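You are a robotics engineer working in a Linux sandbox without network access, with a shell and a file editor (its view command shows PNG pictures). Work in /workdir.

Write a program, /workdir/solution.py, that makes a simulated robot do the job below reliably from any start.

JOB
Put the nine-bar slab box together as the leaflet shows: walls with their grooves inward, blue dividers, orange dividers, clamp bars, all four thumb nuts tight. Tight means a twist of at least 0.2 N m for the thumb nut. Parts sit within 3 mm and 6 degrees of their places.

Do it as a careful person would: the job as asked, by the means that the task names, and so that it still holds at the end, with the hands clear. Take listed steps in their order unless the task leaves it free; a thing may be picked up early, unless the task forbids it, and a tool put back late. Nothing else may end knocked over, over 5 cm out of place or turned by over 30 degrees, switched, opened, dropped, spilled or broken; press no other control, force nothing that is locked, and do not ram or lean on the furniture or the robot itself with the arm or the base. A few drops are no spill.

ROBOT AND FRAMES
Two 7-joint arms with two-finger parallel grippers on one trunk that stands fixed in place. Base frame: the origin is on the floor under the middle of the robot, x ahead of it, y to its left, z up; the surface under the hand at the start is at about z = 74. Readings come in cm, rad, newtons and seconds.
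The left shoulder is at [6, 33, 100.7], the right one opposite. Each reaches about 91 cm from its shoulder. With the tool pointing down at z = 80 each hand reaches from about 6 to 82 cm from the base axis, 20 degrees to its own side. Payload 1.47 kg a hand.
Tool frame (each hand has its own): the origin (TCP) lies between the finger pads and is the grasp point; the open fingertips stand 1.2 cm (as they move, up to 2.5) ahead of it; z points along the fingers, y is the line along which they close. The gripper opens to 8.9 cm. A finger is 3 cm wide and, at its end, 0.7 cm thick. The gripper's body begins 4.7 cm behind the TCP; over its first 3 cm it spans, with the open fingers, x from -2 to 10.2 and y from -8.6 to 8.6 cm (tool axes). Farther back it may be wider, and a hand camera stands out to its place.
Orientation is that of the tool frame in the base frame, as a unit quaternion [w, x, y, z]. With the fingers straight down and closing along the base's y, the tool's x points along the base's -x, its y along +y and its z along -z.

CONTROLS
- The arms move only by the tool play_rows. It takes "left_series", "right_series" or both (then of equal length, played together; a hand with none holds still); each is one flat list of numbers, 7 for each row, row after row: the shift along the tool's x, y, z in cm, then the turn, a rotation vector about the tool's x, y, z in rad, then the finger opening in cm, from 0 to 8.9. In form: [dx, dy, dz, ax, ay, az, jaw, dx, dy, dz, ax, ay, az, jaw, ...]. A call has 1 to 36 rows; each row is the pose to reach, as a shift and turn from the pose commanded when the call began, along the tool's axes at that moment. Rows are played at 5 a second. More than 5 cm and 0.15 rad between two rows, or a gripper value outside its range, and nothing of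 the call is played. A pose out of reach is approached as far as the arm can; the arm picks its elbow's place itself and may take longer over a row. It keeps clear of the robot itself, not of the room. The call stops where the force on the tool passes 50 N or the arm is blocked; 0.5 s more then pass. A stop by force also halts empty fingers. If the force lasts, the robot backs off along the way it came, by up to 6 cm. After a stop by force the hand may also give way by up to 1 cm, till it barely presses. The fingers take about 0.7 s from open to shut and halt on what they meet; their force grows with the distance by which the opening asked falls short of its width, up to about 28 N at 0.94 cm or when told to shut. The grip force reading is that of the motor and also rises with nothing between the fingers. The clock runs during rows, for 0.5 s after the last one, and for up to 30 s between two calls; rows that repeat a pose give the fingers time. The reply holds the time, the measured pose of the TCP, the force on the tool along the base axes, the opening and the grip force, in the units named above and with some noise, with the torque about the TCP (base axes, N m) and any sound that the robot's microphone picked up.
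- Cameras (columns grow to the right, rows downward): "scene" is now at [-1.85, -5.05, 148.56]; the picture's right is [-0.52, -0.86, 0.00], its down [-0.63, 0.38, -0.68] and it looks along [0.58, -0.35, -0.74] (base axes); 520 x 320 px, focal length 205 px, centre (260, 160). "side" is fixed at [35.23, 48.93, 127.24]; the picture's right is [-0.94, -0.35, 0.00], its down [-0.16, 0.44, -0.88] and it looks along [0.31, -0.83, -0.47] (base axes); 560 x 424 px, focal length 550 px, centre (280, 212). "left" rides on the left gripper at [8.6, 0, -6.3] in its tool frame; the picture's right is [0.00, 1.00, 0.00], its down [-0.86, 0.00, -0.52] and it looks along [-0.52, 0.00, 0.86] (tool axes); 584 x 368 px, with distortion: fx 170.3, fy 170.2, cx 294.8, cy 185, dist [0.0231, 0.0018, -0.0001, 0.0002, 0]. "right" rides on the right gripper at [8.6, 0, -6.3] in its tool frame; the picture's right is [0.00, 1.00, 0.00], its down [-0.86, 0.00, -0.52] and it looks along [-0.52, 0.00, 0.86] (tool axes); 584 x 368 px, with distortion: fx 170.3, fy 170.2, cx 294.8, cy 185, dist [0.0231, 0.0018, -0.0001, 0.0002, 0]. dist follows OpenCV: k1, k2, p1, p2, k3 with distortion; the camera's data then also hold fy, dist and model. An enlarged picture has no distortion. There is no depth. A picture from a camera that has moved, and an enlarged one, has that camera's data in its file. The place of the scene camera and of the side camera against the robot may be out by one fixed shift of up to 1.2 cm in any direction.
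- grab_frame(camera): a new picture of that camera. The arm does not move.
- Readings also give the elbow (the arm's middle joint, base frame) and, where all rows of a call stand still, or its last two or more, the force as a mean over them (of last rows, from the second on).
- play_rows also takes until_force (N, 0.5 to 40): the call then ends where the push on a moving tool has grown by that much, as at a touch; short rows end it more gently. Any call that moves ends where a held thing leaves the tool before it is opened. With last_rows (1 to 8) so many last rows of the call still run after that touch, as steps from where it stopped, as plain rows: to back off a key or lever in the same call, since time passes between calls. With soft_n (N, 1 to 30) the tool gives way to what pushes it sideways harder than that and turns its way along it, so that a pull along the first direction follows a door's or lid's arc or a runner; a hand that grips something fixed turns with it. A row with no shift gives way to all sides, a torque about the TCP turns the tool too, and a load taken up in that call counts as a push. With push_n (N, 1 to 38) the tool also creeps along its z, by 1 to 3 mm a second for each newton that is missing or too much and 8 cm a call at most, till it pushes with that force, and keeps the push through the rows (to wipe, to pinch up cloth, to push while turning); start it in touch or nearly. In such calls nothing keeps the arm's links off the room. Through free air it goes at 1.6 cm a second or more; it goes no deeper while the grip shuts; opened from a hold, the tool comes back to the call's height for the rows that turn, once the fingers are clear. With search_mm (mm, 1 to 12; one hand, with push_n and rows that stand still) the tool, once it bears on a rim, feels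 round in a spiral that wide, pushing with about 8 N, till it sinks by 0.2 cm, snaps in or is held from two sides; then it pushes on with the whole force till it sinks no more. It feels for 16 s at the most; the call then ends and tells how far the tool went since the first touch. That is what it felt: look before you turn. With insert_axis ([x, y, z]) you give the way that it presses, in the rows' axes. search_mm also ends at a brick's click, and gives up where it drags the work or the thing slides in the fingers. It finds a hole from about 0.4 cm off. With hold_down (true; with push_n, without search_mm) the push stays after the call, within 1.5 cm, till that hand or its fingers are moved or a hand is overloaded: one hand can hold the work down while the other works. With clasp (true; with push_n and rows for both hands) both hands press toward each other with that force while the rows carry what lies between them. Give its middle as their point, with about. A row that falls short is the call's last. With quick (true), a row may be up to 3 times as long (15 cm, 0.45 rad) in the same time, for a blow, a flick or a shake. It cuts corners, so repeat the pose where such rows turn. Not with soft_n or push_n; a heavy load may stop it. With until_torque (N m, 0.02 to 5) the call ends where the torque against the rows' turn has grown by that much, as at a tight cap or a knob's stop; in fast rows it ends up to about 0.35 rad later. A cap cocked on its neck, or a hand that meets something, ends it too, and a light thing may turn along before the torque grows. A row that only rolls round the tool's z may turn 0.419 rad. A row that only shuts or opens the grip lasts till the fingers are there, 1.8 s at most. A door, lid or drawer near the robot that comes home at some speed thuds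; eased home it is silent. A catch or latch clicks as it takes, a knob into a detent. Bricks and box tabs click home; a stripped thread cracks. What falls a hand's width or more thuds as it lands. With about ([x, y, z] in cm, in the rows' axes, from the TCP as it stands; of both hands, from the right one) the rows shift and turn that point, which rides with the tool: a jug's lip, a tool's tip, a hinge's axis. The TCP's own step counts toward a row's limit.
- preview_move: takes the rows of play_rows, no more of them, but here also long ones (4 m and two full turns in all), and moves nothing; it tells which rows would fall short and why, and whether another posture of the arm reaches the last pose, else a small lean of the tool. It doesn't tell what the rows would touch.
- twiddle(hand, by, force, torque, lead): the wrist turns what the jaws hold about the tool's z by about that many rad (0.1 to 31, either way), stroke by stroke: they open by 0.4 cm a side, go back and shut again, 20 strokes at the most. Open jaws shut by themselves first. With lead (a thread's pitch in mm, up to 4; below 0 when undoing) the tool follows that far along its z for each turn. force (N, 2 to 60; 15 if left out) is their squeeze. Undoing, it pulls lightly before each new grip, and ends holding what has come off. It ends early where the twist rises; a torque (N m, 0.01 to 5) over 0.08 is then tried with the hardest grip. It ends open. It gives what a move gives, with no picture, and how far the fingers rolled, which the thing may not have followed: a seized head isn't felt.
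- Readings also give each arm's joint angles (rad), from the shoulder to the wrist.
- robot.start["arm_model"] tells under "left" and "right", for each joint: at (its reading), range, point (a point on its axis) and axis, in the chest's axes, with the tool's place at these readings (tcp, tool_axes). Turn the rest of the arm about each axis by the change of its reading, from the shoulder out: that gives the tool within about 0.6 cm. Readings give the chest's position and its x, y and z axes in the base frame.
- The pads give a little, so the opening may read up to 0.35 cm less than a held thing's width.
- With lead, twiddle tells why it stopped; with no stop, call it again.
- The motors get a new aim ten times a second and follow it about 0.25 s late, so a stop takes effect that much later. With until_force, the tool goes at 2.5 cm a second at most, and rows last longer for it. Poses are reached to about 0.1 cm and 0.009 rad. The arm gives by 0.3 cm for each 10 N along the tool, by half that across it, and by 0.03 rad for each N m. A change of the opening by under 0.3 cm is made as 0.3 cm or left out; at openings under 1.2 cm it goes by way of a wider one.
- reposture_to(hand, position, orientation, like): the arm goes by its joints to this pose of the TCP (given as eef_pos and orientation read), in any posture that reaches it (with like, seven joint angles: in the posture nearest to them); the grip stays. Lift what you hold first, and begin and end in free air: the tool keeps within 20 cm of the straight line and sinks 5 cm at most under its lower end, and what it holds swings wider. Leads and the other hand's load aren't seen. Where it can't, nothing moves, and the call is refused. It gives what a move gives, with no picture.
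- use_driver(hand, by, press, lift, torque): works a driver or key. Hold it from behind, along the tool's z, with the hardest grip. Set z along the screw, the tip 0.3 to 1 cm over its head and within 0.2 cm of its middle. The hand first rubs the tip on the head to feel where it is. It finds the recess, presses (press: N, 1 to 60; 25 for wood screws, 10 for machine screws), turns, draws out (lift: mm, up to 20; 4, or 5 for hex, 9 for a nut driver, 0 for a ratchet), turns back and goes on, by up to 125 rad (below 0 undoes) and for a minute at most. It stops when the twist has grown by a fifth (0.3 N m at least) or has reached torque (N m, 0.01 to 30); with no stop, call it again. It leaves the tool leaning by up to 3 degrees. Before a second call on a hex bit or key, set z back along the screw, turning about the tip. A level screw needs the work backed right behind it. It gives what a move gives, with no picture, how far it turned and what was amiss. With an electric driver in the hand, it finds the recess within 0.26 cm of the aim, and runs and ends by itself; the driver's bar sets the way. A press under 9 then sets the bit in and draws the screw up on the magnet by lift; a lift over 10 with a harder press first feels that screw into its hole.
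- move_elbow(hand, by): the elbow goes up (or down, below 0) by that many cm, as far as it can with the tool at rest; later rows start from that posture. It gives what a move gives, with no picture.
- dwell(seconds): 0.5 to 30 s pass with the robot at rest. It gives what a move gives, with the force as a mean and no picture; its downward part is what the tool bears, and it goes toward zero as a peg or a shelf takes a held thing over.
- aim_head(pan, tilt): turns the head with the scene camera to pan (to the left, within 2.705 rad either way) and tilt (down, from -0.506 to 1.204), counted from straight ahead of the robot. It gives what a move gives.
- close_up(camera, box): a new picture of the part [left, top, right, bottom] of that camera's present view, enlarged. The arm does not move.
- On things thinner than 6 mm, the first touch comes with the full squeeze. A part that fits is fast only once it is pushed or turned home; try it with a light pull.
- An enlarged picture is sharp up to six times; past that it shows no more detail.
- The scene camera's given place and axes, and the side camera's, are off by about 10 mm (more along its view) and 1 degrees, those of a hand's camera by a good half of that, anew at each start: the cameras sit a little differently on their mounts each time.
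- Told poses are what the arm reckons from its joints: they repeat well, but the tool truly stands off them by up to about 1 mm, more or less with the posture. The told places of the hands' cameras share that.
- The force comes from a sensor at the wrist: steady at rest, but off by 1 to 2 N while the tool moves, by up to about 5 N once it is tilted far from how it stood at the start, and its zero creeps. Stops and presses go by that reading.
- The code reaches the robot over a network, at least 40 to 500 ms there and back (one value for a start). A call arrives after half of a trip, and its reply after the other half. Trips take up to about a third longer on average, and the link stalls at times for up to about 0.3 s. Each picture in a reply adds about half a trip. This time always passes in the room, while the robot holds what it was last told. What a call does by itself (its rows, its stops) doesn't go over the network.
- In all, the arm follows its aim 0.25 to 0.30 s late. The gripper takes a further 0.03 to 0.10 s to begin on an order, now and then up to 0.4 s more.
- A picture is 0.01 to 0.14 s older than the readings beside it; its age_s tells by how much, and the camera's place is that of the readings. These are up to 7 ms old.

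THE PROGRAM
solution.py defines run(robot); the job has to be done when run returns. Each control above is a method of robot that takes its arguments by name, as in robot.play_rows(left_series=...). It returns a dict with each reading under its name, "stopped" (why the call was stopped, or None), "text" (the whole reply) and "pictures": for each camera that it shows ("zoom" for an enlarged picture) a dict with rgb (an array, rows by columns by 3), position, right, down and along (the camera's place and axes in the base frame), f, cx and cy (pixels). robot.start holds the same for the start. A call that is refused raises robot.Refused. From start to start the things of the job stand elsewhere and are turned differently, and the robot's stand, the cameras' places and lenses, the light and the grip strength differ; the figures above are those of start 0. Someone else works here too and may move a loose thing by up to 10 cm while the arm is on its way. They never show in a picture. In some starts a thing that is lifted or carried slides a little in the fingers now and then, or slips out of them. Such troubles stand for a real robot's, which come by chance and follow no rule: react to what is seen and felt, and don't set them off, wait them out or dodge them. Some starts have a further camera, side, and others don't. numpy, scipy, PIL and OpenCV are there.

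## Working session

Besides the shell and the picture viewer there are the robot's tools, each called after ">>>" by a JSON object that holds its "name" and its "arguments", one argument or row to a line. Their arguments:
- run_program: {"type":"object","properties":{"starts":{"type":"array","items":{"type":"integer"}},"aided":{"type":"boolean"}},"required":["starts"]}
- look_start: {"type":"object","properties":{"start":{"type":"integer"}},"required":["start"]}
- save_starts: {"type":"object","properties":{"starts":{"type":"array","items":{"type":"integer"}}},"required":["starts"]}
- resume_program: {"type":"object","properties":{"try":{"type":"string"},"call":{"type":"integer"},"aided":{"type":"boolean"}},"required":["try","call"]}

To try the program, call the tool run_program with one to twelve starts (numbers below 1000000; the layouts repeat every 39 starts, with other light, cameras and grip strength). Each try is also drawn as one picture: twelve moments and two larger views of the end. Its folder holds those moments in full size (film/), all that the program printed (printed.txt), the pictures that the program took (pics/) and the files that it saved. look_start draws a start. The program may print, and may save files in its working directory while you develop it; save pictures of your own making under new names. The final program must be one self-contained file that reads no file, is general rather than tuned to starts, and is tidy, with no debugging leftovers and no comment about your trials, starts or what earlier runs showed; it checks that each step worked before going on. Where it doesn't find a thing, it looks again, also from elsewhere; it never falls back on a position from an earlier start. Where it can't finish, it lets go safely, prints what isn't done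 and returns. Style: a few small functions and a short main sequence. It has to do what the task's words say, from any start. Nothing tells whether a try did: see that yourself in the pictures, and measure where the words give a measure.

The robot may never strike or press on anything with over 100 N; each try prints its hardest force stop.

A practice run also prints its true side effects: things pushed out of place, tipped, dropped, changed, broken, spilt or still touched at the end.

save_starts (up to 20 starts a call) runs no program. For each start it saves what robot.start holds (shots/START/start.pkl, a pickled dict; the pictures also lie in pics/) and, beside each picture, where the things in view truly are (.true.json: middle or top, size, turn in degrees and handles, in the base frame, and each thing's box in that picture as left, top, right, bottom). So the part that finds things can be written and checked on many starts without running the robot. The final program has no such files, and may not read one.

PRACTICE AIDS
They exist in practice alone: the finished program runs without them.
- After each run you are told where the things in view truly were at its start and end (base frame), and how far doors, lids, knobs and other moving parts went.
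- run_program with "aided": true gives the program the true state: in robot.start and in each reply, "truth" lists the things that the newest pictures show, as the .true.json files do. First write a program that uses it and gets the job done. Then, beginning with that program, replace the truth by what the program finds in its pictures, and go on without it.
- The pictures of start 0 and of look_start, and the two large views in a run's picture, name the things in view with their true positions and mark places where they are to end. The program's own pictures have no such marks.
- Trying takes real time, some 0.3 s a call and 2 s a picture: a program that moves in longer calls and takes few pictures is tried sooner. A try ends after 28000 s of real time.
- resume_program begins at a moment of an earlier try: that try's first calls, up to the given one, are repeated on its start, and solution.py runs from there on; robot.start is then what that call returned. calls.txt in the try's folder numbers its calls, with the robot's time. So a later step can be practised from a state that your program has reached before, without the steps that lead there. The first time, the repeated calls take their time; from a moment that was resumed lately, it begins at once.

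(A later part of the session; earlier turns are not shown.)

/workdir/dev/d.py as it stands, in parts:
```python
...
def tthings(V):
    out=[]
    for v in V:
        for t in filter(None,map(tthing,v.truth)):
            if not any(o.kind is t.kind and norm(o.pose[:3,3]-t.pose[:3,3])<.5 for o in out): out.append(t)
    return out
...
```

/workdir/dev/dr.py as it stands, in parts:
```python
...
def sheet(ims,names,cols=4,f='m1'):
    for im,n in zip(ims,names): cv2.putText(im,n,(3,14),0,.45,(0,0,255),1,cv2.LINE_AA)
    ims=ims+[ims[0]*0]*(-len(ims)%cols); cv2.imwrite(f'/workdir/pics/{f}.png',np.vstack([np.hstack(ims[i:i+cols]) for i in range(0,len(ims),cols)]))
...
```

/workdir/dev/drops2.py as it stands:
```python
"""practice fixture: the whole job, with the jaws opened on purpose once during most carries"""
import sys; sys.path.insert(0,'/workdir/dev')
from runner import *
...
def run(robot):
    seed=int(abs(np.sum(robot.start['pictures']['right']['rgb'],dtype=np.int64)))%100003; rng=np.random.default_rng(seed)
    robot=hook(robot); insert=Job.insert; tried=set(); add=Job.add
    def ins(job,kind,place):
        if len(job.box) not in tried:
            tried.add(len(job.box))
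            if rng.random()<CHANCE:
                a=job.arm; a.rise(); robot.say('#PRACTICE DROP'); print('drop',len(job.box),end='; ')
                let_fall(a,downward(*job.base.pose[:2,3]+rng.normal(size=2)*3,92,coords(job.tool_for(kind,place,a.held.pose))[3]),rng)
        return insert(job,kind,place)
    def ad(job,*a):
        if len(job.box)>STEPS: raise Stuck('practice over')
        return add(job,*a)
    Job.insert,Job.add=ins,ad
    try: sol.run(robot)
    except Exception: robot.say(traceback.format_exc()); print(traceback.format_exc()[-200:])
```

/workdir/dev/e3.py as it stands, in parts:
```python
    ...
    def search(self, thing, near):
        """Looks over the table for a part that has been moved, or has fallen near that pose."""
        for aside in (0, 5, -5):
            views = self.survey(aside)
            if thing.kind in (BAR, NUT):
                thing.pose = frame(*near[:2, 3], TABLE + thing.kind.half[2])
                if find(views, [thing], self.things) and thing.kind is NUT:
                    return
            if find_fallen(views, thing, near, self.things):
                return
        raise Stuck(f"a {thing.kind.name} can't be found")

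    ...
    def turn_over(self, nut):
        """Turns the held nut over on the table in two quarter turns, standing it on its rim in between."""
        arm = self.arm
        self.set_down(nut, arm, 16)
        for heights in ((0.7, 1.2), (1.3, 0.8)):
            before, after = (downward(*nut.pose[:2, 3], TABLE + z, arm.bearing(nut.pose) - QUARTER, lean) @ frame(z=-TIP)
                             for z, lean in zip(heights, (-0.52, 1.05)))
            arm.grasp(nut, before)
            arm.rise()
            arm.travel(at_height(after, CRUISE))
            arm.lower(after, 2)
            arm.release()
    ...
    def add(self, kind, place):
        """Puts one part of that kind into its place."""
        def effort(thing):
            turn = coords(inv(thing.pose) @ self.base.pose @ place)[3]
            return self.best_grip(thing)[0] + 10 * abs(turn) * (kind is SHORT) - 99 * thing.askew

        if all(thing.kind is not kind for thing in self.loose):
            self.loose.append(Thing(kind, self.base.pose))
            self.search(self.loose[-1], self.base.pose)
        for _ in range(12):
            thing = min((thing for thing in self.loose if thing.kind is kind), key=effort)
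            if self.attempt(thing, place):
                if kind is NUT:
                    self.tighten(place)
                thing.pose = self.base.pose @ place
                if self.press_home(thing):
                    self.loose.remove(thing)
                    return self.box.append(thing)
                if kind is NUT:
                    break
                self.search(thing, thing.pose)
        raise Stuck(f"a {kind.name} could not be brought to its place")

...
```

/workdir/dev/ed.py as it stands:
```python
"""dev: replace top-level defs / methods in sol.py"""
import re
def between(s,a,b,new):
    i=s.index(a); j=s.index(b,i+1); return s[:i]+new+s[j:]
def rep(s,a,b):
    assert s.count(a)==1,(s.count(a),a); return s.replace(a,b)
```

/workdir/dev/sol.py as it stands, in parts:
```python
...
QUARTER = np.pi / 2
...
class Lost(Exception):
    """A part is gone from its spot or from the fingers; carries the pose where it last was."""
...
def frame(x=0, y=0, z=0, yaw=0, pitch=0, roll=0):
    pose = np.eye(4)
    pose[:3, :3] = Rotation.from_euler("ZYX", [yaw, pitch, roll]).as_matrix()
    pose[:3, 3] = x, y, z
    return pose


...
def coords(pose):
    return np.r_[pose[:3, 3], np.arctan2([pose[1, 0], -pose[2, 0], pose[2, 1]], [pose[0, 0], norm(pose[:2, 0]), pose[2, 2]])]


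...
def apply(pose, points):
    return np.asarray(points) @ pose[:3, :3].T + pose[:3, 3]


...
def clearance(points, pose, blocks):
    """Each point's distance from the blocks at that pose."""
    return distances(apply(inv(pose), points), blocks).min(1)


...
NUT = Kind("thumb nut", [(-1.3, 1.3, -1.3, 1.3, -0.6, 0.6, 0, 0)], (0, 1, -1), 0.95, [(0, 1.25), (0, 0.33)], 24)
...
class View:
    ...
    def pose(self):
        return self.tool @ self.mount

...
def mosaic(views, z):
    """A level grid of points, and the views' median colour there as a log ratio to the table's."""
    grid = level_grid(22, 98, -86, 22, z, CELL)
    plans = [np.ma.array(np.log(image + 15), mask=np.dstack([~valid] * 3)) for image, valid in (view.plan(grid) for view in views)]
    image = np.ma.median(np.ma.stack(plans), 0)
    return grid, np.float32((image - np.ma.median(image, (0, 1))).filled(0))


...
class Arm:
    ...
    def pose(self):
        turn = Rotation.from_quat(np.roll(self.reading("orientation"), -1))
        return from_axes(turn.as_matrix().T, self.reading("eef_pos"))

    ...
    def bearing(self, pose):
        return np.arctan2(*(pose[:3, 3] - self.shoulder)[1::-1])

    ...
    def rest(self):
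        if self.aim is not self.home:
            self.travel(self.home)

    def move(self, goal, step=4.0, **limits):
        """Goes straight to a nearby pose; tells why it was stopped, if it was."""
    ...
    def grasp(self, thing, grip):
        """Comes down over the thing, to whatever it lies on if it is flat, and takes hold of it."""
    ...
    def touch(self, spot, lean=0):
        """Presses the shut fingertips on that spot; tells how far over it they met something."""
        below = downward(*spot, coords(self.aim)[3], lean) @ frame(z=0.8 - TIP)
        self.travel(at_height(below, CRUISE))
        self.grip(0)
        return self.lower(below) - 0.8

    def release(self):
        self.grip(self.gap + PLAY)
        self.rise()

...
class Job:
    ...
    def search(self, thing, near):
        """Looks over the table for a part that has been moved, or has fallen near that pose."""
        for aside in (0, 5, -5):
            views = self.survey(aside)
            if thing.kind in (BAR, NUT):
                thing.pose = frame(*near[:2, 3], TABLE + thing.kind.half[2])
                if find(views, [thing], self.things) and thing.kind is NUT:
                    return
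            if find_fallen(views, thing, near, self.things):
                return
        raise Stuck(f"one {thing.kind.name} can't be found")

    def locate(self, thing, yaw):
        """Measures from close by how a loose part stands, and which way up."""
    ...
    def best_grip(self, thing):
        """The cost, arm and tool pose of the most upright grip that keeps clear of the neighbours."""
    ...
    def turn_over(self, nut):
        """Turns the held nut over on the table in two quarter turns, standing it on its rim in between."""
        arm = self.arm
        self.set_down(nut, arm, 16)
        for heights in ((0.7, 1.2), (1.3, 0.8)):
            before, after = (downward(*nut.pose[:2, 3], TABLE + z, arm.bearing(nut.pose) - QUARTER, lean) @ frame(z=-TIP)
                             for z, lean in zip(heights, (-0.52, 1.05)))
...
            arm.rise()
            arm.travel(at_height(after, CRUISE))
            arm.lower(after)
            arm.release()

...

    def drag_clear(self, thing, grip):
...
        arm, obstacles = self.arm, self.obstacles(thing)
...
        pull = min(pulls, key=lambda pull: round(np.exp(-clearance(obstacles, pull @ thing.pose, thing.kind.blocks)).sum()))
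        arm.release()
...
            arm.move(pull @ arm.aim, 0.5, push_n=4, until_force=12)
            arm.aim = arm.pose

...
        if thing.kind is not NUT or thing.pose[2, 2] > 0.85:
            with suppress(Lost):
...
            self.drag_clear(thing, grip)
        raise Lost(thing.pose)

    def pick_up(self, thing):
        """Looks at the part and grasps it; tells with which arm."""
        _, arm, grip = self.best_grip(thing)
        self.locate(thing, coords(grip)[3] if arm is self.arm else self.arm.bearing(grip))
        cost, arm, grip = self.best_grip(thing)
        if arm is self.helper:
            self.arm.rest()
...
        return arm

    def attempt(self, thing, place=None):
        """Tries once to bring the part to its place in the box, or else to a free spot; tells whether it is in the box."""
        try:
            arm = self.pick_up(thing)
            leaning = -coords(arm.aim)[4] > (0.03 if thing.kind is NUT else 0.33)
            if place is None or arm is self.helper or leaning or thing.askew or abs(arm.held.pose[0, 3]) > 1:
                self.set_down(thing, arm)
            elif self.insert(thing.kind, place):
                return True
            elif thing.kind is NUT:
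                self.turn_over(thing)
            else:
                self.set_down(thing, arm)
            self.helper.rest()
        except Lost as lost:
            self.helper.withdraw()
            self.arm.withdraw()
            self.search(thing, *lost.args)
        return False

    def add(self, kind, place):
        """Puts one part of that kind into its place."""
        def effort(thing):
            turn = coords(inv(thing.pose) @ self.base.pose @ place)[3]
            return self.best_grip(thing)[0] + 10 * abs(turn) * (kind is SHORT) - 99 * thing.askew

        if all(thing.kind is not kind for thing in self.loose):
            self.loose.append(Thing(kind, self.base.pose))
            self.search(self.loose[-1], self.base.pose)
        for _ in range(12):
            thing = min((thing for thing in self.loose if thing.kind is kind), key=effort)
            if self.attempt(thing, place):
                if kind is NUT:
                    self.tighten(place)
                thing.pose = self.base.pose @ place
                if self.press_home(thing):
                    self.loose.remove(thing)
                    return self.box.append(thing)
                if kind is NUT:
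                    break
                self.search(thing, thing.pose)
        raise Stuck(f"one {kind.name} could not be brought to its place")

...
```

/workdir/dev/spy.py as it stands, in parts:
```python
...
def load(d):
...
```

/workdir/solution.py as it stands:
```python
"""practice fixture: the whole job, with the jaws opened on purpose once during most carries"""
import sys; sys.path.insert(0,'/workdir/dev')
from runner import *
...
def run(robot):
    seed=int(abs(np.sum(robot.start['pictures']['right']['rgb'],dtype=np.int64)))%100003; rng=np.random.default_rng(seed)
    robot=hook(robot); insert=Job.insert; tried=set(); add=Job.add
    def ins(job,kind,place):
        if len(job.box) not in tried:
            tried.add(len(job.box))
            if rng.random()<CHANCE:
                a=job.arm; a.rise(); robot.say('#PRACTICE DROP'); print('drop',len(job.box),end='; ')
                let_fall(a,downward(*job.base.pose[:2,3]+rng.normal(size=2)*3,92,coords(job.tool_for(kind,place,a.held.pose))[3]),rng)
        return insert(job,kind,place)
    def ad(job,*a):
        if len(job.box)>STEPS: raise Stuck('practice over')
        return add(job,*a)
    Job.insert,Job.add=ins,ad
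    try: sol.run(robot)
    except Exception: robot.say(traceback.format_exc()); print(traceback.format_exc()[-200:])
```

View /workdir/pics/m1.png

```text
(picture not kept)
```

```bash
cd /workdir/dev; python3 - <<'E'
from ed import *
s=open('sol.py').read()
s=between(s,'    def drag_clear(self','    def attempt(self','''    def drag_clear(self, thing, grip):
        """Draws a part toward open space under the fingertips; a nut that stands on its rim topples."""
        arm, obstacles = self.arm, self.obstacles(thing)
        pulls = (frame(3 * np.cos(way), 3 * np.sin(way)) for way in coords(grip)[3] + QUARTER * np.array([1, -1, 0, 2]))
        pull = min(pulls, key=lambda pull: round(np.exp(-clearance(obstacles, pull @ thing.pose, thing.kind.blocks)).sum()))
        arm.release()
        if arm.touch(apply(thing.pose, apply(inv(thing.pose), grip[:3, 3]) * (not thing.kind.round, 0, 0)), -coords(grip)[4]) > -0.4:
            arm.move(pull @ arm.aim, 0.5, push_n=4, until_force=12)
            arm.aim = arm.pose

    def seize(self, arm, thing, grip, cramped=False):
        """Grasps the part; one that lies too awkwardly for it is shifted for the next try."""
        if thing.kind is not NUT or thing.pose[2, 2] > 0.85:
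            with suppress(Lost):
                return arm.grasp(thing, grip)
        if arm is self.arm and (cramped or thing.askew or thing.kind is NUT):
            self.drag_clear(thing, grip)
        raise Lost(thing.pose)

    def pick_up(self, thing):
        """Looks at the part and grasps it; tells with which arm."""
        _, arm, grip = self.best_grip(thing)
        self.locate(thing, coords(grip)[3] if arm is self.arm else self.arm.bearing(grip))
        cost, arm, grip = self.best_grip(thing)
        if arm is self.helper:
            self.arm.rest()
        self.seize(arm, thing, grip, cost > 7)
        return arm

''')
s=rep(s,"            arm.grasp(nut, before)\n","            self.seize(arm, nut, before)\n")
s=rep(s,'''f"a {thing.kind.name} can't be found"''','''f"one {thing.kind.name} can't be found"''')
s=rep(s,'''f"a {kind.name} could not be brought''','''f"one {kind.name} could not be brought''')
open('sol.py','w').write(s)
s=open('drops2.py').read()
s=rep(s,"STEPS=8; CHANCE=0.6","STEPS=14; CHANCE=0.35")
open('drops2.py','w').write(s)
E
cp drops2.py ../solution.py
```

```text
(no output)
```

>>> {"name": "run_program", "arguments": {
  "starts": [58,59,61,62],
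  "aided": true
}}

```text
start 58: the program ran to its end; ended at 1976 s after 1299 calls; force stops 0; side effects: rb green0 was pushed out of place; picture: runs/027_start58/film.png
truly, at the start (base frame, cm): slab box base middle [70.9, -29.1, 78.1], turned -90.0 degrees; long wall middle [68.9, -11.7, 77.1], turned 0.0 degrees; long wall middle [68.9, -45.1, 77.1], turned -180.0 degrees; short wall middle [68.9, -7.4, 77.1], turned 0.0 degrees; short wall middle [68.9, -49.4, 77.1], turned -180.0 degrees; blue divider middle [68.9, -3.4, 77.1], turned 0.0 degrees; blue divider middle [68.9, -53.4, 77.1], turned -180.0 degrees; orange divider middle [68.9, 0.1, 77.1], turned 0.0 degrees; orange divider middle [68.9, -56.9, 77.1], turned -180.0 degrees; clamp bar middle [55.7, -26.8, 74.5], turned -78.0 degrees; clamp bar middle [44.4, -9.4, 74.5], turned -92.0 degrees; thumb nut middle [45.0, -37.2, 74.6], turned -16.0 degrees; thumb nut middle [59.2, 5.5, 74.6], turned 9.0 degrees; thumb nut middle [55.9, -53.8, 74.6], turned -100.0 degrees; thumb nut middle [50.2, -47.3, 74.6], turned 173.0 degrees; green soap strip middle [54.9, 9.8, 74.7], turned 0.0 degrees
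truly, at the end (base frame, cm): slab box base middle [64.6, -29.1, 78.1], turned -88.0 degrees; long wall middle [72.5, -28.8, 77.7], turned -88.0 degrees; long wall middle [56.8, -29.4, 77.7], turned 92.0 degrees; short wall middle [64.3, -19.2, 77.7], turned 2.0 degrees; short wall middle [65.0, -39.0, 77.7], turned -178.0 degrees; blue divider middle [67.1, -29.0, 77.7], turned 92.0 degrees; blue divider middle [62.3, -29.2, 77.7], turned -88.0 degrees; orange divider middle [64.8, -32.2, 77.7], turned 2.0 degrees; orange divider middle [64.6, -25.9, 77.7], turned -178.0 degrees; clamp bar middle [73.2, -28.8, 80.7], turned 92.0 degrees; clamp bar middle [56.2, -29.4, 80.7], turned -88.0 degrees; thumb nut middle [73.5, -39.4, 81.8], turned 19.0 degrees; thumb nut middle [55.8, -18.8, 81.8], turned -46.0 degrees; thumb nut middle [72.8, -18.2, 81.8], turned -97.0 degrees; thumb nut middle [60.4, -33.8, 75.8], turned 19.0 degrees; green soap strip middle [54.9, 40.3, 74.7], turned -1.0 degrees
drop 3; drop 9; drop 11; drop 12; Stopped: it found no way there; nothing moved. Not fitted: thumb nut

start 59: the program ran to its end; ended at 1948 s after 1061 calls; force stops 1, the hardest at 64 N; side effects: none; picture: runs/027_start59/film.png
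truly, at the start (base frame, cm): slab box base middle [71.4, -28.2, 78.1], turned -92.0 degrees; long wall middle [68.9, -11.7, 77.1], turned 0.0 degrees; long wall middle [68.9, -45.1, 77.1], turned -180.0 degrees; short wall middle [68.9, -7.4, 77.1], turned 0.0 degrees; short wall middle [68.9, -49.4, 77.1], turned -180.0 degrees; blue divider middle [68.9, -3.4, 77.1], turned 0.0 degrees; blue divider middle [68.9, -53.4, 77.1], turned -180.0 degrees; orange divider middle [68.9, 0.1, 77.1], turned 0.0 degrees; orange divider middle [68.9, -56.9, 77.1], turned -180.0 degrees; clamp bar middle [57.7, -27.4, 74.5], turned -93.0 degrees; clamp bar middle [44.3, -36.7, 74.5], turned -39.0 degrees; thumb nut middle [57.5, 3.7, 74.6], turned 132.0 degrees; thumb nut middle [47.9, -6.5, 74.6], turned 42.0 degrees; thumb nut middle [65.6, -69.6, 74.6], turned -156.0 degrees; thumb nut middle [54.8, -54.2, 74.6], turned 63.0 degrees; green soap strip middle [54.9, 9.8, 74.7], turned 0.0 degrees
truly, at the end (base frame, cm): slab box base middle [64.0, -28.2, 78.1], turned -92.0 degrees; long wall middle [71.8, -28.5, 77.7], turned -92.0 degrees; long wall middle [56.2, -27.9, 77.7], turned 88.0 degrees; short wall middle [64.5, -18.3, 77.7], turned -2.0 degrees; short wall middle [63.7, -38.1, 77.7], turned 178.0 degrees; blue divider middle [66.4, -28.3, 77.7], turned 88.0 degrees; blue divider middle [61.7, -28.1, 77.7], turned -92.0 degrees; orange divider middle [49.8, -2.3, 74.1], turned -55.0 degrees; orange divider middle [64.2, -25.1, 77.7], turned 178.0 degrees; clamp bar middle [43.0, -19.0, 74.5], turned -69.0 degrees; clamp bar middle [43.0, -37.1, 74.5], turned -51.0 degrees; thumb nut middle [57.5, 3.7, 74.6], turned 132.0 degrees; thumb nut middle [47.9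, -6.5, 74.6], turned 42.0 degrees; thumb nut middle [54.8, -54.2, 74.6], turned 63.0 degrees; green soap strip middle [54.9, 40.3, 74.7], turned -1.0 degrees; yellow soap strip middle [54.9, 35.9, 74.7], turned 0.0 degrees
drop 1; drop 3; /workdir/dev/sol.py:444: UserWarning: Gimbal lock detected. Setting third angle to zero since it is not possible to uniquely determine all angles.
  self.reply = getattr(self.robot, control)(**arguments)
drop 4; drop 8; Stopped: one orange divider can't be found. Not fitted: orange divider, clamp bar, clamp bar, thumb nut, thumb nut, thumb nut, thumb nut

start 61: the program ran to its end; ended at 2087 s after 1420 calls; force stops 0; side effects: rb green0 was pushed out of place; picture: runs/027_start61/film.png
truly, at the start (base frame, cm): slab box base middle [71.2, -29.7, 78.1], turned -89.0 degrees; long wall middle [68.9, -11.7, 77.1], turned 0.0 degrees; long wall middle [68.9, -45.1, 77.1], turned -180.0 degrees; short wall middle [68.9, -7.4, 77.1], turned 0.0 degrees; short wall middle [68.9, -49.4, 77.1], turned -180.0 degrees; blue divider middle [68.9, -3.4, 77.1], turned 0.0 degrees; blue divider middle [68.9, -53.4, 77.1], turned -180.0 degrees; orange divider middle [68.9, 0.1, 77.1], turned 0.0 degrees; orange divider middle [68.9, -56.9, 77.1], turned -180.0 degrees; clamp bar middle [58.7, -26.9, 74.5], turned -91.0 degrees; clamp bar middle [39.6, -24.5, 74.5], turned -50.0 degrees; thumb nut middle [53.2, -54.4, 74.6], turned -78.0 degrees; thumb nut middle [57.3, 2.4, 74.6], turned 133.0 degrees; thumb nut middle [52.4, -14.1, 74.6], turned -13.0 degrees; thumb nut middle [58.3, -60.8, 74.6], turned 165.0 degrees; green soap strip middle [54.9, 9.8, 74.7], turned 0.0 degrees
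truly, at the end (base frame, cm): slab box base middle [70.9, -29.7, 78.1], turned -89.0 degrees; long wall middle [78.7, -29.5, 77.7], turned -89.0 degrees; long wall middle [63.1, -29.9, 77.7], turned 91.0 degrees; short wall middle [70.8, -19.8, 77.7], turned 1.0 degrees; short wall middle [71.2, -39.6, 77.7], turned -179.0 degrees; blue divider middle [73.4, -29.6, 77.7], turned 91.0 degrees; blue divider middle [68.6, -29.7, 77.7], turned -89.0 degrees; orange divider middle [71.0, -32.8, 77.7], turned 1.0 degrees; orange divider middle [70.9, -26.5, 77.7], turned -179.0 degrees; clamp bar middle [62.5, -29.9, 80.7], turned -89.0 degrees; clamp bar middle [79.5, -29.5, 80.7], turned 91.0 degrees; thumb nut middle [62.2, -19.3, 81.8], turned -37.0 degrees; thumb nut middle [79.2, -19.0, 81.8], turned 167.0 degrees; thumb nut middle [79.6, -40.2, 81.8], turned -106.0 degrees; thumb nut middle [62.6, -40.5, 81.8], turned 164.0 degrees; green soap strip middle [54.9, 40.3, 74.7], turned -1.0 degrees
drop 2; drop 10; drop 11;

start 62: the program ran to its end; ended at 3150 s after 2157 calls; force stops 0; side effects: sm nut0 on the floor; picture: runs/027_start62/film.png
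truly, at the start (base frame, cm): slab box base middle [69.8, -29.0, 78.1], turned -82.0 degrees; long wall middle [68.9, -11.7, 77.1], turned 0.0 degrees; long wall middle [68.9, -45.1, 77.1], turned -180.0 degrees; short wall middle [68.9, -7.4, 77.1], turned 0.0 degrees; short wall middle [68.9, -49.4, 77.1], turned -180.0 degrees; blue divider middle [68.9, -3.4, 77.1], turned 0.0 degrees; blue divider middle [68.9, -53.4, 77.1], turned -180.0 degrees; orange divider middle [68.9, 0.1, 77.1], turned 0.0 degrees; orange divider middle [68.9, -56.9, 77.1], turned -180.0 degrees; clamp bar middle [42.6, -13.6, 74.5], turned -72.0 degrees; clamp bar middle [42.2, -39.4, 74.5], turned 5.0 degrees; thumb nut middle [54.8, -16.9, 74.6], turned -72.0 degrees; thumb nut middle [53.1, -8.9, 74.6], turned 54.0 degrees; thumb nut middle [55.2, -46.0, 74.6], turned 77.0 degrees; thumb nut middle [56.3, -65.9, 74.6], turned -153.0 degrees; green soap strip middle [54.9, 9.8, 74.7], turned 0.0 degrees
truly, at the end (base frame, cm): slab box base middle [64.1, -29.2, 78.1], turned -81.0 degrees; long wall middle [71.9, -28.0, 77.7], turned -81.0 degrees; long wall middle [56.4, -30.4, 77.7], turned 99.0 degrees; short wall middle [62.7, -19.4, 77.7], turned 9.0 degrees; short wall middle [65.8, -39.1, 77.7], turned -171.0 degrees; blue divider middle [66.6, -28.8, 77.7], turned -81.0 degrees; blue divider middle [61.8, -29.6, 77.7], turned 99.0 degrees; orange divider middle [64.7, -32.2, 77.7], turned 9.0 degrees; orange divider middle [63.7, -26.2, 77.7], turned 9.0 degrees; clamp bar middle [55.8, -30.5, 80.7], turned -81.0 degrees; clamp bar middle [72.6, -27.9, 80.7], turned -81.0 degrees; thumb nut middle [46.6, -30.8, 1.3], turned -69.0 degrees; thumb nut middle [54.1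, -20.1, 81.8], turned 73.0 degrees; thumb nut middle [55.2, -46.0, 74.6], turned 77.0 degrees; thumb nut middle [70.9, -17.4, 81.8], turned -127.0 degrees; green soap strip middle [54.9, 40.3, 74.7], turned -1.0 degrees
/workdir/dev/sol.py:444: UserWarning: Gimbal lock detected. Setting third angle to zero since it is not possible to uniquely determine all angles.
  self.reply = getattr(self.robot, control)(**arguments)
drop 2; drop 5; drop 6; drop 7; drop 8; drop 9; drop 11; drop 12; drop 13; Stopped: one thumb nut could not be brought to its place. Not fitted: thumb nut, thumb nut
```

```bash
cd /workdir; cat > dev/ev <<'E'
#!/bin/bash
# events of a run
W=${W:-175} /workdir/dev/lg $1 | grep -n '#\|leant\|thud\|left the tool\|REFUSED\|passed\|blocked' | grep -v '#lower\|#fit base\|#ease_in \[\|#ease_in -> True\|#box_stayed$\|box_stayed -> True\|#press_home [a-z]\|press_home -> True\|#attempt -> \|#start_nut \[\|#grasp [^r]' | sed -n "${2:-1},${3:-\$}p"
E
chmod +x dev/ev; dev/ev 027_start61 | awk '/add thumb/{f=1} f' | head -50; dev/ev 027_start61 | grep 'find thumb' | head -5
```

```text
773:#add thumb nut [10.6 -8.5 7.2 0 0 0]
774:#attempt thumb nut@[58.2 -60.8 74.6 179.7] [10.6 -8.5 7.2 0 0 0]
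781: #fit thumb nut n=1 v=2 q=0.89 at [58.19 -60.78 74.6 -179.73] moved [0.05 0 0 0.53 0 0] true [58.3, -60.8, 74.6] 165.0 0 err [-0.11 0.02 0]
790:#PRACTICE DROP
791:568 play_ p=[61.87,-44.52,90.64] a=-9.2,0.0,-0.2 F=[-0.3,-0.4,-0.5] T=[0.04,-0.06,0.0] g=3.76 heard: thud
800:#search thumb nut@[58.2 -60.8 74.6 -179.7] [61.87 -44.54 88.54 -159.18 -0.15 0.05]
825: #find thumb nut n=1 True at [60.84 -49.61 74.6 178.99] 1.1s
827:#attempt thumb nut@[57.2 2.4 74.6 -179.5] [10.6 -8.5 7.2 0 0 0]
834: #fit thumb nut n=1 v=2 q=0.92 at [57.2 2.4 74.6 -179.69] moved [-0.01 0 0 -0.22 0 0] true [57.3, 2.4, 74.6] 133.0 0 err [-0.1 0 0]
842:612 play_ p=[57.19,2.35,84.49] a=30.3,-0.1,0.0 F=[-0.3,-0.2,-0.4] T=[0.03,-0.05,0.0] g=0.0 stopped in row 5 (right hand): the held thing left the tool; the commanded pose is n
850:#search thumb nut@[57.2 2.4 74.6 -179.7] [57.19 2.35 82.44 -179.73 -0.11 0.03]
875: #find thumb nut n=1 True at [58.11 -2.27 74.6 -0.18] 1.1s
877:#attempt thumb nut@[58.1 -2.3 74.6 -0.2] [10.6 -8.5 7.2 0 0 0]
884: #fit thumb nut n=1 v=2 q=0.83 at [58.16 -2.14 74.6 0.36] moved [0.04 0.13 0 0.54 0 0] true [58.2, -2.1, 74.6] -173.0 180 err [-0.04 -0.04 0]
912: #start_nut -> False
933: #start_nut -> False
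954: #start_nut -> False
955:#turn_over thumb nut@[58.2 -2.1 74.6 0.4]
956:#set_down thumb nut@[58.2 -2.1 74.6 0.4] right 16
1003:#attempt thumb nut@[40 -25. 74.6 -16.8] [10.6 -8.5 7.2 0 0 0]
1012: #fit thumb nut n=1 v=2 q=0.64 at [39.95 -24.78 74.6 -16.36] moved [-0.14 0.18 0 0.41 0 0] true [40.1, -24.8, 74.6] 178.0 0 err [-0.15 0.02 0]
1035: #start_nut -> True
1039:#tighten [10.6 -8.5 7.2 0 0 0]
1106:#add thumb nut [10.6 8.5 7.2 0 0 0]
1107:#attempt thumb nut@[53.2 -54.4 74.6 0] [10.6 8.5 7.2 0 0 0]
1114: #fit thumb nut n=1 v=2 q=0.79 at [53.17 -54.37 74.6 0.17] moved [-0.01 -0.01 0 0.14 0 0] true [53.2, -54.4, 74.6] -78.0 0 err [-0.03 0.03 0]
1136: #start_nut -> True
1140:#tighten [10.6 8.5 7.2 0 0 0]
1207:#add thumb nut [-10.6 -8.5 7.2 0 0 0]
1208:#attempt thumb nut@[52.3 -14.2 74.6 -180] [-10.6 -8.5 7.2 0 0 0]
1215: #fit thumb nut n=1 v=2 q=0.13 at [52.47 -14.43 74.6 -179.96] moved [-0.14 0.24 0 0.03 0 0] true [55.9, -19.3, 81.8] -37.0 0 err [-3.43 4.87 -7.2]
1222:#search thumb nut@[52.5 -14.4 74.6 -180] [52.47 -14.43 74.6 -179.96 0 0]
1247: #find thumb nut n=1 True at [58.41 9.31 74.6 0.55] 1.1s
1249:#attempt thumb nut@[58.4 9.3 74.6 0.6] [-10.6 -8.5 7.2 0 0 0]
1256: #fit thumb nut n=1 v=2 q=0.54 at [58.5 9.39 74.6 0.3] moved [0.09 0.08 0 -0.25 0 0] true [61.5, -10.4, 75.3] 2.0 90 err [-3. 19.79 -0.7]
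1264:#grasp raised Lost [58.5 9.39 74.6 0.3 0 0]
1265:#drag_clear thumb nut@[58.5 9.4 74.6 0.3] [58.5 9.39 76.65 0.3 0 180]
1281:#search thumb nut@[58.5 9.4 74.6 0.3] [58.5 9.39 74.6 0.3 0 0]
1306: #find thumb nut n=1 False at [58.5 9.39 74.6 0] 1.1s
1307: #find_fallen thumb nut True at [58.4 7.43 73.79 -7.92 -4.45 -45.07] true [61.5, -10.4, 75.3] 2.0 90 err [-3.1 17.83 -1.51]
1309:#attempt thumb nut@[58.4 7.4 73.8 -7.9] [-10.6 -8.5 7.2 0 0 0]
1316: #fit thumb nut n=1 v=2 q=0.33 at [58.3 7.46 73.69 -7.99] moved [-0.11 0.08 -0.05 -0.14 -0.04 -3.55] true [61.5, -10.4, 75.3] 2.0 90 err [-3.2 17.86 -1.61]
1324:#search thumb nut@[58.3 7.5 73.7 -8.] [58.3 7.46 73.69 -7.99 -4.58 -48.61]
1349: #find thumb nut n=1 False at [58.3 7.46 74.6 0] 1.0s
1350: #find_fallen thumb nut True at [54.33 7.28 73.88 -14.15 5.44 -32.52] true [61.5, -10.4, 75.3] 2.0 90 err [-7.17 17.68 -1.42]
1352:#attempt thumb nut@[54.3 7.3 73.9 -14.1] [-10.6 -8.5 7.2 0 0 0]
1359: #fit thumb nut n=1 v=2 q=0.50 at [54.71 6.75 73.87 -14.18] moved [0.49 -0.37 -0.2 -0.18 -0.22 1.59] true [61.5, -10.4, 75.3] 2.0 90 err [-6.79 17.15 -1.43]
1366:#grasp raised Lost [54.71 6.75 73.87 -14.18 5.16 -30.93]
1367:#drag_clear thumb nut@[54.7 6.7 73.9 -14.2] [55.03 7.71 75.74 33.57 8.86 162.42]
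1383:#search thumb nut@[54.7 6.7 73.9 -14.2] [54.71 6.75 73.87 -14.18 5.16 -30.93]
33: #find thumb nut n=1 True at [53.18 -54.36 74.6 0.04] 2.6s
34: #find thumb nut n=1 True at [52.33 -14.19 74.6 -179.99] 2.5s
35: #find thumb nut n=1 True at [58.24 -60.78 74.6 179.75] 2.3s
36: #find thumb nut n=1 True at [57.19 2.39 74.6 -179.47] 2.1s
825: #find thumb nut n=1 True at [60.84 -49.61 74.6 178.99] 1.1s
```

```bash
cd /workdir/dev; export OMP_NUM_THREADS=1 OPENBLAS_NUM_THREADS=1
cat > t19.py <<'E'
from dr import *
import sys
ims=[]
for d in sys.argv[1:]:
    V=load(d,8); T=tthings(V); grid,im=mosaic(V,75.2)
    def col(x,y):
        i,j=int((x-22)/CELL),int((y+86)/CELL); c=np.median(im[i-3:i+4,j-3:j+4],(0,1)); return '%4.0f/%.2f'%(np.degrees(np.arctan2(c@[0,.866,-.866],c@[1,-.5,-.5])),np.hypot(c@[0,.866,-.866],c@[1,-.5,-.5]))
    print(d,'nuts',*[col(*t.pose[:2,3]) for t in T if t.kind is NUT],'strips',*[col(55,y) for y in(9.8,14.2,18.5)])
    if len(ims)<2: ims.append(np.uint8((np.exp(im)*90).clip(0,255))[::-1,::-1,::-1].copy())
sheet(ims,['']*2,2)
E
python3 t19.py 027_start61 027_start58 027_start59 027_start62 020_start4{1,2,3,4,5,6,7} 2>&1 | grep -v calib
python3 - <<'E'
import spy,numpy as np
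last=None
for n,(name,kw,r) in enumerate(spy.load('027_start61')):
    c=[(t['centre'],t['tilt']) for t in r.get('truth',[]) if t['name']=='thumb nut' and np.hypot(t['centre'][0]-56,t['centre'][1]+12)<7 and t['centre'][2]<78]
    if c and c!=last: print(n,c); last=c
    if c: m=n
    if c and c[0][0][0]<54: k=n
print('last seen at old place',k)
E
```

```text
027_start61 nuts   50/0.98   51/0.54   48/0.98   50/1.01 strips  138/0.49   -8/0.53 -144/0.64
027_start58 nuts   58/0.60   59/0.31   50/1.01   48/0.93 strips  138/0.54   -9/0.62    0/0.00
027_start59 nuts   50/0.49   50/0.43   49/0.98   50/0.93 strips  136/0.49   -9/0.59    0/0.00
027_start62 nuts   48/0.79   49/0.93   51/0.96   50/0.99 strips  134/0.48   -9/0.63 -145/0.73
020_start41 nuts   50/0.95   48/0.98   49/0.95   51/1.03 strips -129/0.10    3/0.02    0/0.00
020_start42 nuts   52/0.54   49/0.86   49/0.79   50/0.92 strips   -8/0.41 -137/0.33   12/0.35
020_start43 nuts   48/0.84   49/0.91   49/0.95   50/0.82 strips  138/0.45   -9/0.63    0/0.00
020_start44 nuts   50/0.89   52/0.88   50/0.99   50/0.93 strips  140/0.52  -10/0.61 -143/0.64
020_start45 nuts   50/1.01   53/0.66   50/0.85   52/0.84 strips  136/0.48   -7/0.59 -144/0.79
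020_start46 nuts   47/0.95   50/0.90   49/0.96   48/1.05 strips  134/0.47   -8/0.58 -141/0.71
020_start47 nuts   53/0.54   51/0.94   50/1.03   50/0.99 strips   -7/0.43 -137/0.38   15/0.35
0 [([52.4, -14.1, 74.6], 0)]
528 [([61.5, -10.4, 75.3], 90)]
1138 [([61.5, -10.4, 75.2], 90)]
1139 [([61.5, -10.4, 75.3], 90)]
1145 [([60.7, -10.4, 75.3], 90)]
1149 [([60.3, -10.4, 75.3], 90)]
1188 [([60.1, -10.4, 75.3], 90)]
1189 [([58.7, -10.9, 75.3], 79)]
1193 [([58.8, -11.3, 75.3], 62)]
1194 [([59.2, -12.0, 74.6], 0)]
1231 [([59.2, -11.9, 74.6], 0)]
last seen at old place 484
```

View /workdir/pics/m1.png

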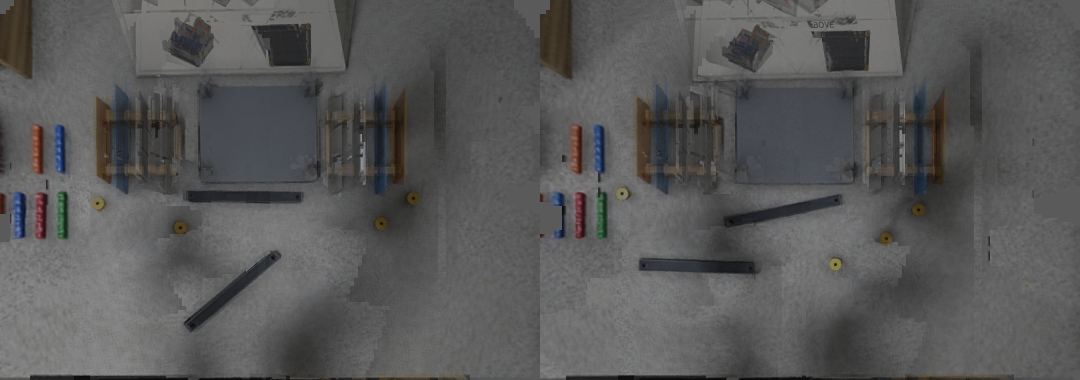

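```bash
cd /workdir; W=150 dev/ev 027_start62 | awk '/add thumb/{f=1} f' | grep -v '#attempt\|#search\|#set_down' | sed -E 's/moved \[[^]]*\]//; s/ err .*//; s/F=.*g=/g=/; s/thumb nut//; s/n=1( v=2)?//' | head -120
```

```text
1607:#add  [10.6 -8.5 7.2 0 0 0]
1615: #fit   q=0.87 at [52.08 -0.96 74.6 -69.8]  true [52.1, -0.9, 74.6] -141.0 0
1624:#PRACTICE DROP
1625:1233 play_ p=[54.99,-7.86,90.05] a=29.2,-0.1,0.1 g=3.81 heard: thud
1660: #find   True at [52.18 -1.01 74.6 -179.95] 0.9s
1669: #fit   q=0.76 at [53.1 -8.87 74.6 0.03]  true [53.1, -8.8, 74.6] 54.0 0
1709: #find   True at [52.92 -3.88 74.6 179.74] 0.9s
1719: #fit   q=0.81 at [56.33 -65.93 74.6 0.08]  true [56.3, -65.9, 74.6] -153.0 0
1741: #start_nut -> True
1745:#tighten [10.6 -8.5 7.2 0 0 0]
1812:#add  [10.6 8.5 7.2 0 0 0]
1820: #fit   q=0.66 at [52.2 -1. 74.6 -179.86]  true [52.2, -1.0, 74.6] -135.0 0
1829:#PRACTICE DROP
1830:1408 play_ p=[57.15,-13.61,90.7] a=59.6,0.1,0.2 g=3.81 heard: thud
1864: #find   True at [55.72 -9.86 74.6 -179.56] 1.0s
1873: #fit   q=0.84 at [52.96 -3.88 74.6 179.6]  true [52.9, -3.9, 74.6] -55.0 180
1901: #start_nut -> False
1922: #start_nut -> False
1946: #start_nut -> False
1947:#turn_over @[53. -3.9 74.6 179.6]
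2007: #fit   q=0.77 at [45.98 -64.01 74.6 112.21]  true [46.0, -64.0, 74.6] 37.0 0
2029: #start_nut -> True
2033:#tighten [10.6 8.5 7.2 0 0 0]
2105:#add  [-10.6 -8.5 7.2 0 0 0]
2113: #fit   q=0.72 at [55.64 -9.91 74.6 179.9]  true [55.6, -9.9, 74.6] -167.0 0
2122:#PRACTICE DROP
2125:1657 dwell p=[60.09,-23.65,91.91] a=-4.8,0.1,0.0 g=0.0 heard: thud, thud
2157: #find   False at [60.09 -23.65 74.6 0] 0.9s
2158: #find_fallen  True at [57.84 -27.25 81.2 173.42 -0.87 58.42] true [54.1, -20.1, 81.8] 73.0 0
2167: #fit   q=0.63 at [58.06 -27.8 81.17 175.16]  true [54.1, -20.1, 81.8] 73.0 0
2168:#drag_clear @[58.1 -27.8 81.2 175.2] [58.03 -28.14 82.21 9.43 -4.82 -162.13]
2207: #find   False at [58.06 -27.8 74.6 0] 0.9s
2208: #find_fallen  True at [58.57 -27.27 80.7 -170.04 -11.11 107.65] true [54.1, -20.1, 81.8] 73.0 0
2217: #fit   q=0.60 at [58.64 -26.36 80.64 -171.28]  true [54.1, -20.1, 81.8] 73.0 0
2218:#drag_clear @[58.6 -26.4 80.6 -171.3] [58.82 -26.16 81.71 8.72 10.8 171.32]
2257: #find   False at [58.64 -26.36 74.6 0] 0.9s
2258: #find_fallen  True at [64.3 -26.71 80.75 -172.68 -7.66 100.37] true [70.9, -17.5, 81.8] -127.0 0
2267: #fit   q=0.49 at [64.59 -26.58 81.3 -172.48]  true [70.9, -17.5, 81.8] -127.0 0
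2268:#drag_clear @[64.6 -26.6 81.3 -172.5] [64.69 -26.32 82.37 7.52 7.46 167.]
2307: #find   False at [64.59 -26.58 74.6 0] 0.9s
2308: #find_fallen  True at [64.3 -27.16 78.54 -170.1 13.04 -78.75] true [70.9, -17.5, 81.8] -127.0 0
2317: #fit   q=0.60 at [64.8 -27. 79. -169.53]  true [70.9, -17.5, 81.8] -127.0 0
2318:#drag_clear @[64.8 -27. 79. -169.5] [64.54 -26.85 80.05 10.47 -12.58 169.37]
2358: #find   False at [64.8 -27. 74.6 0] 0.8s
2359: #find_fallen  True at [67.54 -26.29 80.8 -158.36 -8.68 97.08] true [70.9, -17.5, 81.8] -127.0 0
2368: #fit   q=0.50 at [67.48 -26.1 81.24 -159.51]  true [70.9, -17.5, 81.8] -127.0 0
2369:#drag_clear @[67.5 -26.1 81.2 -159.5] [67.57 -25.91 82.32 -9.26 3.34 169.07]
2408: #find   False at [67.48 -26.1 74.6 0] 0.9s
2409: #find_fallen  True at [63.51 -26.58 81.25 177.81 8.15 63.58] true [54.1, -20.1, 81.8] 73.0 0
2418: #fit   q=0.59 at [63.59 -27.34 81.19 179.74]  true [54.1, -20.1, 81.8] 73.0 0
2419:#drag_clear @[63.6 -27.3 81.2 179.7] [63.41 -27.64 82.23 -0.26 -9.4 -164.23]
2458: #find   False at [63.59 -27.34 74.6 0] 0.9s
2459: #find_fallen  True at [64.25 -26.44 80.88 -160.35 -8.35 100.47] true [70.9, -17.4, 81.8] -127.0 0
2468: #fit   q=0.53 at [64.75 -26.42 80.79 -160.84]  true [70.9, -17.4, 81.8] -127.0 0
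2469:#drag_clear @[64.8 -26.4 80.8 -160.8] [64.82 -26.13 81.85 4.48 4.99 165.55]
2508: #find   False at [64.75 -26.42 74.6 0] 0.9s
2509: #find_fallen  True at [64.25 -26.64 80.73 -160.89 -2.58 -61.99] true [70.9, -17.4, 81.8] -127.0 0
2518: #fit   q=0.48 at [64.89 -26.68 80.85 -160.23]  true [70.9, -17.4, 81.8] -127.0 0
2519:#drag_clear @[64.9 -26.7 80.9 -160.2] [64.78 -26.27 81.87 5.93 -3.46 157.44]
2558: #find   False at [64.89 -26.68 74.6 0] 0.8s
2559: #find_fallen  True at [63.24 -27.55 79.39 -159.95 2.95 117.02] true [54.1, -20.1, 81.8] 73.0 0
2568: #fit   q=0.39 at [62.71 -27.62 79.35 -160.26]  true [54.1, -20.1, 81.8] 73.0 0
2569:#drag_clear @[62.7 -27.6 79.4 -160.3] [62.51 -27.23 80.36 5.86 -8.84 157.79]
2609: #find   False at [62.71 -27.62 74.6 0] 0.9s
2610: #find_fallen  True at [64.24 -26.34 81.19 -172.81 -5.08 64.05] true [70.9, -17.4, 81.8] -127.0 0
2619: #fit   q=0.60 at [64.52 -27.05 80.8 -171.39]  true [70.9, -17.4, 81.8] -127.0 0
2620:#drag_clear @[64.5 -27. 80.8 -171.4] [64.65 -27.39 81.83 8.61 4.36 -161.14]
2659: #find   False at [64.52 -27.05 74.6 0] 0.9s
2660: #find_fallen  True at [64.27 -26.33 81.13 -161.74 -15.3 60.32] true [70.9, -17.4, 81.8] -127.0 0
2669: #fit   q=0.61 at [64.45 -26.99 80.73 -162.81]  true [70.9, -17.4, 81.8] -127.0 0
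2670:#drag_clear @[64.4 -27. 80.7 -162.8] [64.83 -27.24 81.73 2. 20.61 -166.31]
2709: #find   False at [64.45 -26.99 74.6 0] 1.0s
2710: #find_fallen  True at [67.48 -26.26 80.79 -155.26 -6.03 96.9] true [70.9, -17.4, 81.8] -127.0 0
2712:#add raised Stuck one  could not be brought to its place
```

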